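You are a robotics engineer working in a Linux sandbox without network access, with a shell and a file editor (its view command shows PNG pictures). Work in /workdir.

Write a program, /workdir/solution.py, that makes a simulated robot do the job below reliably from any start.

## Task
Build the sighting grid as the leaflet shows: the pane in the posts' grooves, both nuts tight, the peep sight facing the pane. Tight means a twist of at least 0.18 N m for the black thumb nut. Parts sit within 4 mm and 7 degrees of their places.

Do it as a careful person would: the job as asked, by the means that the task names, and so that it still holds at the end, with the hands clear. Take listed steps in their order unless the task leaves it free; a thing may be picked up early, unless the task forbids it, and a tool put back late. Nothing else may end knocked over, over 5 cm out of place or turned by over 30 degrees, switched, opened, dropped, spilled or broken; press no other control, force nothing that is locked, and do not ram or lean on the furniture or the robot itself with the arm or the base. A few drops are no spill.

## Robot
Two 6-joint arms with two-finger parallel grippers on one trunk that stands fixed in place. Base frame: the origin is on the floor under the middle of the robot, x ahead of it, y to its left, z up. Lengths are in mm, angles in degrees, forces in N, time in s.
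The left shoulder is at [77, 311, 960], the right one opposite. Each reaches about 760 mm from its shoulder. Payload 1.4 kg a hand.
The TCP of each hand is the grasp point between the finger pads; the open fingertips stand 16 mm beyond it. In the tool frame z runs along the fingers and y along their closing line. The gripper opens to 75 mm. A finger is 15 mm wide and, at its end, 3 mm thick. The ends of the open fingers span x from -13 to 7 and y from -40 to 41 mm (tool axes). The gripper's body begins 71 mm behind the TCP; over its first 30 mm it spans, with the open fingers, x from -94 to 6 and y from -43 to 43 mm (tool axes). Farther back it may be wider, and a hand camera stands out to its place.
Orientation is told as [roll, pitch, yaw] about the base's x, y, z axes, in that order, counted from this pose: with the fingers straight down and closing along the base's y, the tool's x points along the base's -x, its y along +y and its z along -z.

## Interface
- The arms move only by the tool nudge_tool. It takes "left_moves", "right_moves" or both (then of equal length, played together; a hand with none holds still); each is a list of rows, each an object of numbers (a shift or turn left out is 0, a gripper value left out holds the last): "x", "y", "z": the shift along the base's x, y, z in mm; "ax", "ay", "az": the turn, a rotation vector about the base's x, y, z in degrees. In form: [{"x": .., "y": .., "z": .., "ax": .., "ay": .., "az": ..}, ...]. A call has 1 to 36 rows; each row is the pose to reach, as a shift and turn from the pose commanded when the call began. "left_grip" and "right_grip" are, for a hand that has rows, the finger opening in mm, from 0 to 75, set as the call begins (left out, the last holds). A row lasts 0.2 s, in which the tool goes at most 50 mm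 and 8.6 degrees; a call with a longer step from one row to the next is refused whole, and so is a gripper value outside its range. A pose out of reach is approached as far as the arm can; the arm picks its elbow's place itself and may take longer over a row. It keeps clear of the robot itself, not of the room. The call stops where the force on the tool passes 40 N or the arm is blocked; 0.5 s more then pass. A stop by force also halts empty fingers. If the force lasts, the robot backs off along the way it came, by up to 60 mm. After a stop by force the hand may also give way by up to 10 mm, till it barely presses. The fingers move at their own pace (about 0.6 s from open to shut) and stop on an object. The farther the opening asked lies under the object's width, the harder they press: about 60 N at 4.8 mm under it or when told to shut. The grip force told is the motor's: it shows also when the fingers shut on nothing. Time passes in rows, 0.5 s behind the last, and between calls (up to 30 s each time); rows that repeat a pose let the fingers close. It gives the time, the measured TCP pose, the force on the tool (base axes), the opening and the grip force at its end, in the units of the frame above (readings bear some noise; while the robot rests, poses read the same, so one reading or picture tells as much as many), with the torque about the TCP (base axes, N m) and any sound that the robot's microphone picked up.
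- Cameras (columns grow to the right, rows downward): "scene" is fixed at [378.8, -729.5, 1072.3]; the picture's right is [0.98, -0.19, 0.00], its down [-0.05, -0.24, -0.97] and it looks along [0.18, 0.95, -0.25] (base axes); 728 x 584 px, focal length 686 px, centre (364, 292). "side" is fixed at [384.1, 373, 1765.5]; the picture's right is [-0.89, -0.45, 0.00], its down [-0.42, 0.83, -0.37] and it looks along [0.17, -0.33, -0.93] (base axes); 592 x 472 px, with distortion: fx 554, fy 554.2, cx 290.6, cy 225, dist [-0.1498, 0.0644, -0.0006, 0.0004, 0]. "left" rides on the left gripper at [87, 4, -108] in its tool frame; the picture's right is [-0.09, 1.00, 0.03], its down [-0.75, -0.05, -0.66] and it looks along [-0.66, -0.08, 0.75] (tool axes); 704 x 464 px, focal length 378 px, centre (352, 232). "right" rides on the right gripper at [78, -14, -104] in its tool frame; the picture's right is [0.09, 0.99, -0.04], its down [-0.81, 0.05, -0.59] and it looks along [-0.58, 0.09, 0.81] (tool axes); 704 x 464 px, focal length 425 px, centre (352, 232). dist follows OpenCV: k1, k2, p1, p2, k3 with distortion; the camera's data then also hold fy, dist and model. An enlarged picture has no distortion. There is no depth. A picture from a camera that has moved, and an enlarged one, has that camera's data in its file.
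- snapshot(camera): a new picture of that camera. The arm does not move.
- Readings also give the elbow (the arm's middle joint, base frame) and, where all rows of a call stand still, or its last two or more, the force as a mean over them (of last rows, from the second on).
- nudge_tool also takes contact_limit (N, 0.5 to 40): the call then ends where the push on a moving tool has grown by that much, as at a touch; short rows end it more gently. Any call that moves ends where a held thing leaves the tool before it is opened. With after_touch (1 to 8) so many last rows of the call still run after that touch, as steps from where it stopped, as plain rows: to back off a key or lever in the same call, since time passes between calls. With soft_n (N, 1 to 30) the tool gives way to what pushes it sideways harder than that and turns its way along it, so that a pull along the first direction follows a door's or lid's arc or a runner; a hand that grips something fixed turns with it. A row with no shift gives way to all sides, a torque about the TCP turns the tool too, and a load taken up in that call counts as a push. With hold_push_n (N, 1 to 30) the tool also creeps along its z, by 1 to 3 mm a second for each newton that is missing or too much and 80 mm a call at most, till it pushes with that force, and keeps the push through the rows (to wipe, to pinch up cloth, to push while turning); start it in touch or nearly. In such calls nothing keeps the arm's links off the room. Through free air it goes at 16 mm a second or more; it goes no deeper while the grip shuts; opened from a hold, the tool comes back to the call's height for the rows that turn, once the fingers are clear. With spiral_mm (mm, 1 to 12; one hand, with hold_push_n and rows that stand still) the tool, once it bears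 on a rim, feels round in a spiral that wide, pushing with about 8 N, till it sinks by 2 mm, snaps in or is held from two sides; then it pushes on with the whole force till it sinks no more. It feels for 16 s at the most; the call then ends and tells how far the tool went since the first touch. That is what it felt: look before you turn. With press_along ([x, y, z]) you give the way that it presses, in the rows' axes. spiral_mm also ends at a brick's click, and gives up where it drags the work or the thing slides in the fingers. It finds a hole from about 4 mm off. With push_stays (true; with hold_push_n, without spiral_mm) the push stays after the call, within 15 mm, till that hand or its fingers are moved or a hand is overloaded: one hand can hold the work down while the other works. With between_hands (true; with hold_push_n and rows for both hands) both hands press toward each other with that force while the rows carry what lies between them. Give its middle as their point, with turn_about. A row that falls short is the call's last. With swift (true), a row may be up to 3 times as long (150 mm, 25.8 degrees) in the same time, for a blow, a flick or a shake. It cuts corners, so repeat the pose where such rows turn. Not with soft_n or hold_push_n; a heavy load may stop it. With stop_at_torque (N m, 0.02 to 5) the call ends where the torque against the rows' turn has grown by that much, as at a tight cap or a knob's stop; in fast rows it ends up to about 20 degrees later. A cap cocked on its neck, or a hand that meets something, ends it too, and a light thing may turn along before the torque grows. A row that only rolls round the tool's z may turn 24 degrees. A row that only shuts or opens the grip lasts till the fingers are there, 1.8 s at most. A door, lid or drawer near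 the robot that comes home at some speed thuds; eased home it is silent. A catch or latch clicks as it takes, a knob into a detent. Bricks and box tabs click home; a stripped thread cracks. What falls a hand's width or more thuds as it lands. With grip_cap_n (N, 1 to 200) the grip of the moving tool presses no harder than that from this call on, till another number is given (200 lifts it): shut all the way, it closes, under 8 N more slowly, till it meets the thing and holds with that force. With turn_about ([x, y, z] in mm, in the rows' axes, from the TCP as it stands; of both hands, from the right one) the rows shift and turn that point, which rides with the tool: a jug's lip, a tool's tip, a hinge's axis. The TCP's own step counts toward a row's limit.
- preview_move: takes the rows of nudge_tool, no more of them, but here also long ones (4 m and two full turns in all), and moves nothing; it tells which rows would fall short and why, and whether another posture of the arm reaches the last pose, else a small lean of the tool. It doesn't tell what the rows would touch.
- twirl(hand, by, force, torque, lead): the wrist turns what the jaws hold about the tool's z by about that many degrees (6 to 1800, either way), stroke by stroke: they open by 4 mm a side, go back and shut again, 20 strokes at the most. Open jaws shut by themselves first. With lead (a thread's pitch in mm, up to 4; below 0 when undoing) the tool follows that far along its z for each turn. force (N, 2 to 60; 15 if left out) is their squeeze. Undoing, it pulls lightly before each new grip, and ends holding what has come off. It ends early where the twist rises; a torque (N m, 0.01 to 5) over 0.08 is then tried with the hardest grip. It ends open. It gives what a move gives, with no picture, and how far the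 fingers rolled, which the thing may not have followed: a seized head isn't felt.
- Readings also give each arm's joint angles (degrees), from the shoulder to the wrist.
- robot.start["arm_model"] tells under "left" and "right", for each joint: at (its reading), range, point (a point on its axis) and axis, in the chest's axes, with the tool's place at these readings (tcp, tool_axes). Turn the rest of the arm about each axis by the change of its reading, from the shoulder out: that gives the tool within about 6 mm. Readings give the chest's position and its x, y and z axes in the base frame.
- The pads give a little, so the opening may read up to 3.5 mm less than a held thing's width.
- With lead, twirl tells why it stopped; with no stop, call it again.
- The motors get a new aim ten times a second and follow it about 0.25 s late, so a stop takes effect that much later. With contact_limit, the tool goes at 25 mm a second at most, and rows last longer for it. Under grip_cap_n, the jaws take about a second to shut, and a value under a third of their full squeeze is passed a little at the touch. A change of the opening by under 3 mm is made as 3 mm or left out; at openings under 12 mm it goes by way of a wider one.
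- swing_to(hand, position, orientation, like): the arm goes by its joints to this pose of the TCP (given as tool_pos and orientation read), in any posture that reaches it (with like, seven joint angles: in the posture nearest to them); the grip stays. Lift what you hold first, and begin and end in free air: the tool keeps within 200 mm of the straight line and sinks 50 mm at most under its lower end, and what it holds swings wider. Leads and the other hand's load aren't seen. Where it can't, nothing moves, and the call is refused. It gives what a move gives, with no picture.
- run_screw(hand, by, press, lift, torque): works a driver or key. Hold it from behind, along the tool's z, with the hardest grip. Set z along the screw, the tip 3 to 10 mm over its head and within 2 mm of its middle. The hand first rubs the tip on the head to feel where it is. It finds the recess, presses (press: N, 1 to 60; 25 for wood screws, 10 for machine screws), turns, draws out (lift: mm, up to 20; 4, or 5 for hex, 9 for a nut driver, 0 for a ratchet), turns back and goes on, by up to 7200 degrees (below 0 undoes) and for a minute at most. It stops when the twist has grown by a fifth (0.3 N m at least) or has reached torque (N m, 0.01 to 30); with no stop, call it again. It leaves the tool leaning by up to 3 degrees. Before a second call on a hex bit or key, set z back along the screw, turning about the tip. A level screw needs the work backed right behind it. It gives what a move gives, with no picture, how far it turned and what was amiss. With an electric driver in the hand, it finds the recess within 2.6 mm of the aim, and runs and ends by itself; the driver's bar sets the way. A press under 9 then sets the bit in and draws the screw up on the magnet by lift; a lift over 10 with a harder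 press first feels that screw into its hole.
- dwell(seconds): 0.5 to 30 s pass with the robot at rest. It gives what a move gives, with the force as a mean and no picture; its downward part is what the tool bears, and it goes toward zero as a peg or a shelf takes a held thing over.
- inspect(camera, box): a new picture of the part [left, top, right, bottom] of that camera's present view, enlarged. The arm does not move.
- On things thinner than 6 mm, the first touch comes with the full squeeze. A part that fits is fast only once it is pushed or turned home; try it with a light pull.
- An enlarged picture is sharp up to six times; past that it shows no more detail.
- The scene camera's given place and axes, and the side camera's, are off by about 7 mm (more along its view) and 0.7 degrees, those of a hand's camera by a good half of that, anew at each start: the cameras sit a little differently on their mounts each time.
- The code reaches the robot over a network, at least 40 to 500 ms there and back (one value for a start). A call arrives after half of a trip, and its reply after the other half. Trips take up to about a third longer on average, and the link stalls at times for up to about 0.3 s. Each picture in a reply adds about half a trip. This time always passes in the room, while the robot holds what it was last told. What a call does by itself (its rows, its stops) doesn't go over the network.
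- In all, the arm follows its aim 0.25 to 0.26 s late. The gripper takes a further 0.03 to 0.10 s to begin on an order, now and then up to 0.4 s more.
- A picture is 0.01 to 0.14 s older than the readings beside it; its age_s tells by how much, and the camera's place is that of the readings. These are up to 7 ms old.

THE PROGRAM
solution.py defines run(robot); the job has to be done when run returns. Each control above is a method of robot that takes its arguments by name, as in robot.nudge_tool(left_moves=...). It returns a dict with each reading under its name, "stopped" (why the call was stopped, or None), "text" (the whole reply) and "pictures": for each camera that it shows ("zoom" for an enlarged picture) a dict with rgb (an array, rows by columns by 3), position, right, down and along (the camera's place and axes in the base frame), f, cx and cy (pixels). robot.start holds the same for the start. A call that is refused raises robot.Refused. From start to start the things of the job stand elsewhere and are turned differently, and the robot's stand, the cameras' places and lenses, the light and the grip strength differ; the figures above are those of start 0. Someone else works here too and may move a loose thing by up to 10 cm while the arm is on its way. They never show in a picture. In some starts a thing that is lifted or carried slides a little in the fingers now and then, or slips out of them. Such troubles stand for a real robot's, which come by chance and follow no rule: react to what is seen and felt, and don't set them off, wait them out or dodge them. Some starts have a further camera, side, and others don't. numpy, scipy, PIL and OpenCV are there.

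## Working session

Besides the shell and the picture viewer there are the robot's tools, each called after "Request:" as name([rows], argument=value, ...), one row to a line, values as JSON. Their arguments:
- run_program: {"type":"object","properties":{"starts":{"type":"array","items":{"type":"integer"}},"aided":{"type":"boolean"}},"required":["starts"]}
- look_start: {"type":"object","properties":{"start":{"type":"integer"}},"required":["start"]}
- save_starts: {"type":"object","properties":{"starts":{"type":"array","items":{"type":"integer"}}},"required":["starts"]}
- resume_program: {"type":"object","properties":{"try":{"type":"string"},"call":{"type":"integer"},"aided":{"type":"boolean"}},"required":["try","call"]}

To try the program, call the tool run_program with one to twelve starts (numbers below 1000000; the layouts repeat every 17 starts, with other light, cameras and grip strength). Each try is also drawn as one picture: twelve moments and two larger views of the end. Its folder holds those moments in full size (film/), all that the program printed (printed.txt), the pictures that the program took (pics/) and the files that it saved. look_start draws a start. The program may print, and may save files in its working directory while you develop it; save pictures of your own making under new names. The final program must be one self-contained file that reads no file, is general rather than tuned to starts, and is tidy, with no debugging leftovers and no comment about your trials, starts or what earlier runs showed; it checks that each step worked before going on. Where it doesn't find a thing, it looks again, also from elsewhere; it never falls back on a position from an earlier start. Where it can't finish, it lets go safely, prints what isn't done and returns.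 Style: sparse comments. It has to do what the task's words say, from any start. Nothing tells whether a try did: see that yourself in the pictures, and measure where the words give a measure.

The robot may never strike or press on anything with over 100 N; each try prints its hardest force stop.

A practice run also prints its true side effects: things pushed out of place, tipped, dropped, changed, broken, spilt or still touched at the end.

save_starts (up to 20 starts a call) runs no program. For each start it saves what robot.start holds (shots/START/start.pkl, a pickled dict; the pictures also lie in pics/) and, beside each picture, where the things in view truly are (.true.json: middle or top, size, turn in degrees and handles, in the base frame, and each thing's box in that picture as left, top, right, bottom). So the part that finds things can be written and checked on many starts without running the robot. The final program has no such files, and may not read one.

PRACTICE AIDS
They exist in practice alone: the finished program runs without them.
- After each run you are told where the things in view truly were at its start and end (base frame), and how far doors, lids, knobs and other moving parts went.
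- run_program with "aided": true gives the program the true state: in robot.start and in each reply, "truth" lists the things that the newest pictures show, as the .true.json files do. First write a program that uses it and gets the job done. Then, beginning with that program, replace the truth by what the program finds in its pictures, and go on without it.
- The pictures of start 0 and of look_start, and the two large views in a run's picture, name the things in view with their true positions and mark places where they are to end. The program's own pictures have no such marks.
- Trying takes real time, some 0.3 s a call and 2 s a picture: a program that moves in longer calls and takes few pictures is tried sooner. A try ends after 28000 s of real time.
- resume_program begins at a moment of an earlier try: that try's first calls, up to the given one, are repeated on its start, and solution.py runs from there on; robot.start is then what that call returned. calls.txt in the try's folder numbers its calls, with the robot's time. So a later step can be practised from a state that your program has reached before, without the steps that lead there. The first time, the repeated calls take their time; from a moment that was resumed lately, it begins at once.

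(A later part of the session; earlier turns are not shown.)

```bash
cd /workdir && ls && wc -l solution.py src/*.py && cmp solution.py bak/solution058.py && tail -60 bak/dbg058.py
```

```text
__pycache__
bak
build.sh
ed.py
exp
lib.py
off.py
pics
runs
shots
solution.py
src
start0
t.sh
tl.py
tmp
v.sh
  2559 solution.py
   118 src/10_geom.py
    60 src/15_kin.py
   120 src/20_shapes.py
    71 src/25_parts.py
   171 src/30_vision.py
   194 src/40_belief.py
   237 src/50_arm.py
   175 src/60_world.py
   228 src/65_search.py
   165 src/70_plan.py
    88 src/75_seats.py
    85 src/78_choice.py
   275 src/80_work.py
   101 src/85_screw.py
   209 src/87_tow.py
   256 src/90_job.py
  5112 total
        if world.robot: cv2.imwrite(p.file, p.drawn)
    return r
def _glide(a, path, speed=28., *r, f=Arm.glide, **k):
    q0 = a.q; f(a, path, speed, *r, **k)
    with open('glides.pkl', 'ab') as h: pickle.dump((a.side, q0, np.array(path), a.q, speed, a.drag.copy(), a.joints.weight(a.q)), h)
def _read(a, r, f=Arm.read):
    x = [l for l in r.get('text', '').split('\n') if l and not l.startswith(('left_', 'right_', 'chest', 'clock', 'right joints', 'left joints'))]
    if x and r is not getattr(a, 'reply', r): trace('TEXT', x)
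    f(a, r)
Outline.evidence, World.fit, Arm.glide, Arm.read = _evidence, _fit, _glide, _read
KIND={'grid frame base':BASE,'grooved post':POST,'grid pane':PANE,'top rail':RAIL,'sight stem':STEM,'peep sight':PEEP,'black thumb nut':NUT,'post holder':HOLDER,'pane holder':STAND}
def truth_check(world):
    tr = DBG.get('truth'); B = [t for t in world.things if t.shape is BASE]
    if not tr or not B: return ''
    x = [x for x in tr if KIND.get(x['name']) is BASE][-1]; M = upright(*x['centre'], x['yaw']*DEG)@inv(upright(*B[0].middle, yaw_of(B[0].T)))
    return 'base %d/%d ' % (norm(B[0].middle-x['centre']), yaw_of(M)/DEG)+' '.join('%.0f' % min([norm(at(M, t.middle)-x['centre']) for x in tr if KIND.get(x['name']) is t.shape]+[999]) for t in world.things)
def _snapshot(world, camera):
    r = world.robot.snapshot(camera=camera)
    for x in r.get('truth', ()):
        tr = DBG.setdefault('truth', [])
        if x['name'] in KIND and not any(y['name'] == x['name'] and norm(np.subtract(x['centre'], y['centre'])) < 1.5 for y in tr):
            tr.append(x); print(DBG['n'], r['clock'] if 'clock' in r else '', x['name'], x['centre'], x['yaw'], x['tilt'], file=open('truth.txt', 'a'))
    return Picture(camera, r['pictures'][camera], world.stances)
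World.snapshot = _snapshot
def _advance(job, seat, f=Job.advance):
    DBG['step'] = DBG.get('step', 0)+1; trace('STEP', DBG['step'], 'clock', max(a.reply['clock'] for a in job.world.arms)); dump('step%d' % DBG['step'], job.world, job); return f(job, seat)
def _free(job, f=Job.withdraw):
    DBG['free'] = DBG.get('free', 0)+1; trace('FREE', DBG['free'], 'clock', max(a.reply['clock'] for a in job.world.arms)); dump('free%d' % DBG['free'], job.world, job); return f(job)
Job.advance, Job.withdraw = _advance, _free
def resumed(robot, where, name):
    w, job = load_dump(where+'dump/', name); w.robot = robot
    for a in w.arms: a.robot = robot
    return job
Job.PATIENCE = 7
def _report(job, f=Job.report): return f(job)+' rss %d' % (__import__('resource').getrusage(0).ru_maxrss/1024)
Job.report = _report


_run = run
def run(robot):
    if os.getcwd().endswith('3001'): return _run(robot)
    job = Job(robot); w = job.world; rail = job.parts[3]
    for arm in w.arms: w.fit([arm.view], *arm.fingers.values())
    job.survey()
    for k in range(2):
        try:
            HANDLING[RAIL].slope = 0.97
            c = Choice(w, rail)
            m = c.into(c.spots([(pose(h*UP, rot(0, r*DEG))@pose(-RAIL.middle), np.pi) for r in (68, -68) for h in (34,)], ahead=(335, 480)))
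            HANDLING[RAIL].slope = 0.75
            if not m: print('no forced move'); break
            t = Laying(job, rail); t.arm = m.arm; t.bring(m); job.release(m.arm); w.forget(rail)
            job.survey()
            print('after drop', rail in w.things, rail.middle.round(), int(tilt_of(rail.T)/DEG), open('truth.txt').read().split('top rail')[-1].split('\n')[0])
            if tilt_of(rail.T) > 1:
                print('laid', job.tow([rail]), rail.middle.round(), int(tilt_of(rail.T)/DEG), open('truth.txt').read().split('top rail')[-1].split('\n')[0])
                print('aside', job.put_aside([rail])); break
        except Setback as e:
            print('Setback', e); job.withdraw(); job.survey()
    job.leave()
```

```bash
cd /workdir && cat src/87_tow.py src/90_job.py
```

```text
class Towing:
    """Draws a nut or the rail over the table, under the shut fingertips, to where it can be taken."""

    DISTANCES = (25, 52, 80)
    PRESS, FRICTION = 4.5, 0.43
    ANGLES = DEG * np.array(list(itertools.product(range(0, 360, 15), (-15, 15, 30, 42),
                                                   (0, 25, -25, 40, -40, 50, -50, 58, -58))))

    def __init__(self, worker, thing):
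        self.worker, self.world, self.thing = worker, worker.world, thing
        self.arm = self.means = self.poses = None
        if not thing.seat and (now := self.hardship(thing.T)) > 4.5:
            self.plan(now - 1)

    @property
    def loose(self):
        return [part for part in self.world.things if part.shape in HANDLING and not part.seat and part is not self.thing]

    def plan(self, best):
        """Looks for a pull that costs less than best."""
        for distance, hole, way in itertools.product(self.DISTANCES, self.thing.shape.holes, np.c_[circle(2), np.zeros(24)]):
            poses, cost = self.course(hole, way, distance), distance / 200
            if cost < best and self.has_room(poses) and (cost := cost + self.hardship(poses[-1])) < best:
                cleared = self.in_the_way(poses)
                for effort, arm, means in self.pulls(hole, way * distance, cleared):
                    if (total := cost + effort + 0.7 * len(cleared)) < best:
                        best, self.arm, self.means, self.poses = total, arm, means, poses

    def contact(self, hole, way):
        """Where the fingertips press: on top, and so far back that the part doesn't tip."""
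        thing = self.thing
        if tilt_of(thing.T) < 0.2:
            return at(thing.T, hole) - 8 * way
        return np.r_[thing.middle[:2], apply(thing.T, thing.shape.corners)[:, 2].max()]

    def hardship(self, T):
        """How awkward it is to take the part at T."""
        shape, how = self.thing.shape, HANDLING[self.thing.shape]
        spaces = [Space(self.world, arm, [self.thing], True) for arm in self.world.arms]
        return min(8, *(rate(space, shape, T, how.grasps[how.costs < 0.5] @ lean, 16).min() + 2 * (k > 0)
                        for space in spaces for k, lean in enumerate(Choice.LEANS)))

    def course(self, hole, way, distance):
        """The thing's poses on its way. It turns in behind the hole, as a trailer does."""
        T, gone = self.thing.T, np.linspace(0, distance, 6)[1:]
        angle = wrap(np.arctan2(way[1], way[0]) - np.arctan2(hole[1], hole[0]) - yaw_of(T))
        turns = angle - 2 * np.arctan(np.tan(angle / 2) * np.exp(-gone * norm(hole[:2]) / 148 ** 2))
        return pose(at(T, hole) + np.outer(gone, way), rot(2, turns) @ T[:3, :3]) @ pose(-hole)

    def has_room(self, poses):
        """Whether the thing stays on the table and clear of all that can't be taken out of its way."""
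        world, shape = self.world, self.thing.shape
        space = Space(world, world.arms[0], [self.thing, *self.loose], True)
        track = apply(poses, shape.sketch) * (1, 1, 0) + (space.floor + 15) * UP
        return space.gap(track).min() > 5 and world.clutter.room_at(apply(poses[-1], np.array(shape.holes))).min() > 16

    def swept(self, poses):
        low, high = self.thing.shape.boxes[0]
        return [(T, low - 10, high + 10) for T in poses]

    def in_the_way(self, poses):
        return [part for part in self.loose if Boxes(self.swept(poses)).distance(apply(part.T, part.shape.sketch)).min() < 11]

    def pulls(self, hole, shift, cleared):
        """For each arm that can pull, the effort and the tool's pose in the thing's frame."""
        azimuth, tilt, lean = self.ANGLES.T
        R = rot(2, azimuth) @ rot(0, lean) @ rot(1, -tilt) @ FINGERS_DOWN
        corner = np.c_[np.where(tilt > 0, 7, -4.6), -2 * np.sign(lean), np.full(len(R), 16)]
        tool = pose(self.contact(hole, unit(shift)), R) @ pose(-corner)
        stages = np.stack([backed_off(shifted(tool, 9 * UP), 50), tool, shifted(tool, shift),
                           backed_off(shifted(tool, shift + 15 * UP), 50)], 1)
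        for arm in self.world.arms:
            (q, cost), space = strain(arm, stages), Space(self.world, arm, [self.thing, *cleared], True)
            cost = cost.max(1) + 0.6 * np.abs(lean) + 0.5 * (tilt - 0.6) ** 2
            good = np.flatnonzero(cost < 4)
            if len(good):
                gap = space.clearance(q[good].reshape(-1, 6), 0).reshape(len(good), -1).min(1)
                cost = cost[good] + np.where(gap > 4, 4 * np.exp(-np.abs(gap) / 5), np.inf)
                yield cost.min(), arm, inv(self.thing.T) @ tool[good[cost.argmin()]]

    def run(self):
        worker, arm, thing, hook = self.worker, self.arm, self.thing, self.means
        tips = at(hook, (0, 0, 16))
        shift = at(self.poses[-1], tips) - at(thing.T, tips)
        weight = 6.5e-6 * np.ptp(thing.shape.corners, axis=0).prod()
        trace("===== tow", thing.name, arm.side, tips, shift, thing.place, int(yaw_of(thing.T) / DEG), self.poses[-1][:3, 3], int(yaw_of(self.poses[-1]) / DEG))
        worker.park(arm.other)
        worker.approach(arm, thing, inv(thing.T) @ shifted(thing.T @ hook, 9 * UP), 0)
        start = thing.T @ hook
        arm.slide(start, 4, press=-3 * UP, relax=False)
        press = self.FRICTION * (self.PRESS + weight) * unit(shift) - self.PRESS * UP
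        arm.glide(arm.line(start, shifted(start, shift))[0][1:], 6, press=press)
        end = np.r_[at(arm.T, (0, 0, 16))[:2], at(thing.T, tips)[2]]
        arm.slide(shifted(arm.T, 15 * UP), 6)
        arm.slide(backed_off(arm.T, 50))
        arm.jaws(75)
        self.check(pose(end, rot(2, DEG * np.array([0, -8, 8, -16, 16])) @ self.poses[-1][:3, :3]) @ pose(-tips))

    def bring(self, move):
        """Takes a part and holds it where the move ends."""
        worker, arm = self.worker, self.arm
        worker.park(arm.other)
        worker.pick(move)
        worker.travel(arm, arm.inverse(move.above(22) @ inv(arm.load.local))[0])
        worker.see_load(arm, [self.world.locate(arm)])
        arm.slide(move.above(0) @ inv(arm.load.local), 6)

    def check(self, poses):
        """Finds the thing near one of the poses that it may have ended in."""
        thing = self.thing
        pictures = self.worker.pictures_of(self.arm, poses[0, :3, 3], 100 + 3 * thing.shape.radius)
        if not self.world.choose(pictures, thing, poses, spread((6, 6, 0), (0, 0, 4)), 0.35, 0.5):
            raise Setback(f"the {thing.name} isn't seen where it was drawn to")
        trace("TOWED", thing.place, int(yaw_of(thing.T) / DEG))


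class Raking(Towing):
    """Sweeps a nut along with the side of the loose rail, which reaches in where no hand has room."""

    DISTANCES = (60, 80, 105)
    RUN_UP = 10

    def in_the_way(self, poses):
        return [part for part in super().in_the_way(poses) if part.shape is not RAIL]

    def rails(self):
        return [Choice(self.world, part) for part in self.world.things if part.shape is RAIL and not (part.seat and part.seat.depth)]

    def pulls(self, hole, shift, cleared):
        """For each way to sweep with an end of the rail, the effort, the arm, and the move with the rail's track."""
        world, way, gone = self.world, unit(shift), np.linspace(0, 1, 7)
        behind = np.r_[self.thing.middle[:2], world.table.place[2] + 3] - (26 + self.RUN_UP) * way
        for choice, end, swing, turn in itertools.product(self.rails, (-62, -46, 46, 62), (0, 12, 22), (0, np.pi)):
            yaws = np.arctan2(way[1], way[0]) + np.pi / 2 + np.sign(end) * swing * DEG * (2 * gone - 1)
            track = pose(behind + np.outer(gone, shift + self.RUN_UP * way), rot(2, yaws)) @ upright(end, 0, 0, turn)
            space = Space(world, world.arms[0], [self.thing, choice.thing, *cleared], True)
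            if space.gap(apply(track, RAIL.sketch) + 10 * UP).min() > 10:
                start = spot(RAIL, world.table, track[0]), track[0]
                if move := choice.best([start], [np.max([choice.costs(T, 25) for T in track[::3]], 0)]):
                    yield move.cost + swing / 50, move.arm, (move, track)

    def run(self):
        arm, (move, track) = self.arm, self.means
        trace("===== rake", arm.side, self.thing.place, self.poses[-1, :3, 3], (yaw_of(track[[0, -1]]) / DEG).round(), move.grip[:3, 3], round(move.cost, 1))
        self.bring(move)
        tools = track @ inv(arm.load.local)
        arm.glide(arm.inverse(tools[1:])[0], 5)
        arm.glide(arm.inverse(shifted(tools[-2:-4:-1], np.outer((0, 25), UP)))[0], 8)
        self.check(shifted(self.poses[-1], np.outer((0, -12, 12), track[-1, :3, 0])))


class Laying(Towing):
    """Lays the rail flat if it stands on its narrow side: it is let go just over the table, leaning past its balance."""

    LEANING = [(pose(19 * UP, rot(0, roll * DEG)) @ pose(-RAIL.middle), np.pi) for roll in range(45, 360, 90)]

    def hardship(self, T):
        return 8 * (tilt_of(T) > 1)

    def plan(self, best):
        choice = Choice(self.world, self.thing)
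        if move := choice.into(choice.spots(self.LEANING, ahead=(335, 480))):
            T = move.above(0)
            flat = upright(*at(T, RAIL.middle)[:2], self.world.table.place[2], yaw_of(T))
            self.arm, self.means, self.poses = move.arm, move, flat @ pose(np.outer((0, 10, -10), (0, 1, 0)))

    def in_the_way(self, poses):
        return []

    def run(self):
        trace("===== lay", self.arm.side, self.thing.place, self.poses[0, :3, 3], round(self.means.cost, 1))
        self.bring(self.means)
        self.worker.release(self.arm)
        self.check(self.poses)


class BaseTowing(Towing):
    """Draws the base, by fingertips in one of its sockets, to where the later steps are within reach."""

    DISTANCES = (30, 50, 80, 110, 140, 170)
    PRESS, FRICTION = 7.5, 0.52

    def __init__(self, worker, base):
        self.choices = {part.shape: Choice(worker.world, part) for part in worker.world.things
                        if part.shape in (PANE, RAIL, STEM) and not (part.rests_on(base) and part.seat.depth)}
        super().__init__(worker, base)

    def contact(self, hole, way):
        return at(self.thing.T, hole) - 5 * UP

    def hardship(self, T):
        """How awkward the nuts, the pane, the rail and the stem are with the base at T."""
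        posts = apply(T, np.array([(-POST_X, POST_Y, 0), (POST_X, POST_Y, 0)]))
        reaches = cdist(posts[:, :2], [arm.chain.root[:2] for arm in self.world.arms]).min(1)
        efforts = [[self.effort(arm, shape, taking, T) for arm, taking in zip(self.world.arms, choice.taking)]
                   for shape, choice in self.choices.items()]
        return np.exp((reaches - 590) / 25).sum() + sum(np.clip(min(each), 0, 8) for each in efforts)

    def effort(self, arm, shape, taking, T):
        """The pane must keep its first grasp. The other parts can change hands, and count only where they are hard."""
        how = HANDLING[shape]
        if shape is PANE:
            tool = T @ upright(0, POST_Y, [[[BASE_TOP + 10]], [[BASE_TOP + 120]]], [[0], [np.pi]]) @ how.grasps
            return (taking + strain(arm, tool)[1].mean(0)).min()
        place, planned = ((0, POST_Y, POST_TOP), []) if shape is RAIL else ((0, STEM_Y, 0), [(T, *FRAME)])
        space = Space(self.world, arm, self.world.things, True, planned)
        leaving = rate(space, shape, T @ pose(place + (BASE_TOP - TENON) * UP), how.grasps[how.costs < 1], 39)
        return leaving.min() + min(taking.min(), 4) - 2.5
TOUR = np.array([(30, 5, 90, 70, -15, -5), (40, -5, 90, 80, 0, 55), (30, 20, 78, 85, 0, 0),
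                 (20, 5, 90, 70, -15, -80), (-15, 0, 95, 80, -10, -60), (-25, -5, 95, 70, 0, -100)]) * DEG
STANDING = [(np.eye(4), 2 * np.pi)]
PARTS = (("post", POST), ("post", POST), ("pane", PANE), ("rail", RAIL), ("nut", NUT), ("nut", NUT),
         ("stem", STEM), ("peep sight", PEEP))


class Job(Worker):
    """Follows the leaflet, and takes stock anew whenever a step goes wrong."""

    PATIENCE = 12

    def __init__(self, robot):
        super().__init__(robot)
        self.base, self.holder, self.stand, *self.parts = (
            Thing(name, shape, self.world.table)
            for name, shape in (("base", BASE), ("post holder", HOLDER), ("pane holder", STAND), *PARTS))
        self.failed, self.tight, self.homes, self.tows = [], [], {}, collections.Counter()

    def occupant(self, seat):
        return next((part for part in self.world.things if part.seat and part.seat.name == seat.name), None)

    def seats(self):
        """The seats in the leaflet's order. Each may be asked for once those before it are filled."""
        sockets = [post_socket(self.base, index) for index in (0, 1)]
        yield from sockets
        posts = [self.occupant(seat) for seat in sockets]
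        yield from (grooves(posts), studs(posts), stud(posts[0], 0), stud(posts[1], 1))
        foot = socket("in the base", STEM, self.base, 0, STEM_Y)
        yield foot
        yield pin(self.occupant(foot), self.base)

    def pending(self):
        """The first seat that is empty or whose nut isn't tight, or None."""
        for seat in self.seats():
            part = self.occupant(seat)
            if not part or part.shape is NUT and part not in self.tight:
                return seat
        return None

    def is_free(self, seat, shape):
        """Whether a seat is there to take a part of some shape."""
        things = self.world.things
        return (seat.shape is shape and all(host in things for host in seat.hosts)
                and not any(part.seat and part.shape is shape and norm(part.place - seat.where()[:3, 3]) < 20 for part in things))

    def free_homes(self, shape):
        """The empty places in the holders that such parts came from, in all the turns that fit."""
        return [seat.turned(quarters * np.pi / 2) for seat in self.homes.values()
                if self.is_free(seat, shape) for quarters in range(4 if shape is POST else 1)]

    def tour(self, variation):
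        """Takes pictures of the whole table."""
        world = self.world
        for arm in world.arms:
            with contextlib.suppress(Setback):
                self.park(arm)
        pictures = [world.snapshot(camera) for camera in world.fixed]
        for arm in (arm for arm in world.arms if not arm.load):
            for stop in TOUR + variation * DEG * self.rng.uniform((-15, 0, -15, -25, -20, -20), (15, 15, 0, 0, 20, 20), TOUR.shape):
                with contextlib.suppress(Setback):
                    self.travel(arm, stop * arm.chain.sense[[0, 1, 1, 1, 0, 0]], 75)
                    pictures.append(world.snapshot(arm.side))
        return pictures

    def survey(self):
        """Finds everything that is not where it was believed to be."""
        world, everything = self.world, [self.base, self.stand, self.holder, *self.parts]
        for tours in range(3):
            if world.things:
                world.belief.unlearn(0.3 if tours else 0.1)
                self.unsettle(*world.resting, by=2)
            finder, start = Finder(world, self.tour(tours > 0), tours), world.belief.state()
            if world.things:
                finder.register()
            elif not finder.first(self.base):
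                continue
            for group in (everything[:7], everything[7:]):
                if [thing for thing in group if not finder.confirms(thing) and self.search(finder, thing)]:
                    finder.start_afresh(start)
            world.clutter = Clutter(world, finder.views())
            world.belief.restore(finder.sound)
            trace("SURVEY", [thing.name for thing in everything if thing not in world.things], truth_check(world))
            if all(thing in world.things for thing in everything):
                return

    def search(self, finder, thing):
        """Looks for a thing in the seats where it may be, then on the table. What it holds goes with it."""
        world = self.world
        riders = [other for other in world.things if other.rests_on(thing)]
        world.forget(thing, *riders)
        seats = [thing.seat] + [move.seat for move in self.failed[-1:] if move.thing is thing]
        seats += [berth(host, index) for host in world.things for index in range(len(host.shape.berths))]
        if finder.among(thing, [seat for seat in seats if seat and seat.hosts and self.is_free(seat, thing.shape)]):
            if thing.seat.hosts[0] is self.holder:
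                world.turn_right(finder.pictures, thing, 4)
        elif thing.shape.rests and finder.find(thing):
            thing.seat = None
            if thing.shape.marks:
                world.turn_right(finder.pictures, thing, 4 if thing.shape is POST else 2)
        else:
            return False
        if not thing.shape.berths:
            world.things += riders
        return True

    def gets_shut_in(self, part):
        """Whether the finished frame would keep the hands from a part."""
        return Choice(self.world, part, planned=[(self.base.T, *FRAME)]).taking.min() > Choice(self.world, part).taking.min() + 1

    def put_aside(self, parts, planned=(), shelving=True):
        """Takes one of some parts out of the way, and tells whether it could. The rail may wait on the base."""
        for part in parts:
            choice = Choice(self.world, part, self.failed)
            on_base = choice.into([shelf(self.base)] * (part.shape is RAIL))
            move = shelving and on_base or choice.into(choice.spots(part.shape.rests[:1], planned)) or on_base
            if move:
                self.attempt(move)
                return True
        return False

    def put_away(self, thing):
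        """The best move that rids a hand of its load."""
        choice = Choice(self.world, thing)
        return choice.into(self.free_homes(thing.shape)) or choice.into(choice.spots(thing.shape.rests))

    def move_on(self, thing, seat):
        """What to do with a thing that is still in the hand: by turns, try its seat again or put it away."""
        again = Choice(self.world, thing).into([seat]) if thing.shape is seat.shape else None
        if again and sum(move.thing is thing for move in self.failed) % 2:
            return again
        return self.put_away(thing) or again

    def spare(self, seat):
        """The parts that could fill a seat."""
        placed = [self.occupant(earlier) for earlier in itertools.takewhile(lambda s: s.name != seat.name, self.seats())]
        return [part for part in self.world.things if part.shape is seat.shape and part not in placed]

    def stopovers(self, seat):
        """Where else than on the table a part can wait for a new grasp."""
        if seat.shape is POST:
            wrongly = [seat.turned(quarters * np.pi / 2, "turned wrongly " + seat.name) for quarters in (1, 2, 3)]
            return wrongly + self.free_homes(POST)
        return [shelf(self.base)] * (seat.shape is RAIL)

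    def move_toward(self, seat):
        """The best next move for filling a seat. Far spots, and a post on end on the bare table, are the last resort."""
        choices = [Choice(self.world, part, self.failed) for part in self.spare(seat)]
        moves = [choice.into([seat]) for choice in choices]
        if not any(move and move.cost < 5 for move in moves):
            moves = [choice.toward(seat, self.stopovers(seat)) for choice in choices]
        if not any(moves):
            moves = [choice.toward(seat, self.stopovers(seat) + choice.spots(STANDING, ahead=(335, 480, 620)))
                     for choice in choices]
        return min(filter(None, moves), key=lambda move: move.cost, default=None)

    def attempt(self, move):
        seat = move.thing.seat
        if seat and seat.hosts[0].shape.berths:
            self.homes.setdefault(seat.name, seat.turned(yaw_of(inv(seat.where()) @ move.thing.T)))
        try:
            self.carry(move)
        except Setback:
            self.failed.append(move)
            raise

    def tow(self, things):
        """Tows one of some things that lies awkwardly, or clears its way. Tells whether it did."""
        for thing in (thing for thing in things if self.tows[thing] < 3):
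            for kind in {BASE: [BaseTowing], RAIL: [Laying, Towing], NUT: [Raking, Towing]}.get(thing.shape, []):
                towing = kind(self, thing)
                if not towing.arm:
                    continue
                if parts := towing.in_the_way(towing.poses):
                    return self.put_aside(parts, towing.swept(towing.poses), thing is not self.base)
                self.tows[thing] += 1
                towing.run()
                return True
        return False

    def prepare(self):
        """Does one thing that is best done while the base is empty, and tells whether there was one."""
        loose = [part for part in self.parts if part in self.world.things and not part.seat]
        return self.tow([self.base, *loose]) or self.put_aside(filter(self.gets_shut_in, loose))

    def advance(self, seat):
        """Does the next thing toward filling a seat, or tightens the nut that is in it."""
        nut, load = self.occupant(seat), next((arm.load for arm in self.world.arms if arm.load), None)
        if nut:
            Screwing(self, nut).run()
            self.tight.append(nut)
        elif load or seat.name != next(self.seats()).name or not self.prepare():
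            move = self.move_on(load, seat) if load else self.move_toward(seat)
            if (not move or move.cost > 5) and not load and self.tow(self.spare(seat) + [self.base] * (not move)):
                return
            if not move:
                raise Setback(f"the part that goes {seat.name} is not found within reach")
            self.attempt(move)

    def withdraw(self):
        """Backs the hands off the work."""
        for arm in self.world.arms:
            if arm.load and (arm.lost or arm.opening < 0.4 * HANDLING[arm.load.shape].width):
                arm.load.attach(self.world.table)
                self.world.forget(arm.load)
                arm.load = None
            with contextlib.suppress(Setback):
                if not arm.load:
                    arm.jaws(min(arm.opening + 22, 75) if arm.grip < 20 else arm.grip)
                if Space(self.world, arm).clearance(arm.q[None], arm.opening)[0] < 12:
                    arm.slide(backed_off(arm.T, 40))

    def build(self):
        """Goes on until a survey leaves nothing to do, or one seat has taken too many attempts."""
        for arm in self.world.arms:
            self.world.fit([arm.view], *arm.fingers.values())
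        self.survey()
        attempts = collections.Counter()
        while self.base in self.world.things and (seat := self.pending()) and attempts[seat.name] < self.PATIENCE:
            attempts[seat.name] += 1
            try:
                self.advance(seat)
                if self.pending():
                    continue
            except Setback as setback:
                print(f"Setback: {setback}.")
                trace("SETBACK", setback)
                self.withdraw()
            self.survey()

    def leave(self):
        """Sets down what the hands still hold, and takes them clear of the work."""
        for arm in self.world.arms * 2:
            with contextlib.suppress(Setback):
                if arm.load:
                    choice = Choice(self.world, arm.load)
                    move = self.put_away(arm.load) or choice.into(choice.spots(STANDING))
                    if move:
                        self.carry(move)
                self.park(arm)

    def report(self):
        if self.base not in self.world.things:
            return "Not done: the base is not found."
        seat = self.pending()
        if not seat:
            return "The sighting grid is built and both nuts are tight."
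        what = "tightening the nut" if self.occupant(seat) else "putting the " + next(n for n, shape in PARTS if shape is seat.shape)
        return f"Not done: {what} {seat.name}, and the steps after that."


def run(robot):
    job = Job(robot)
    job.build()
    job.leave()
    print(job.report())
```

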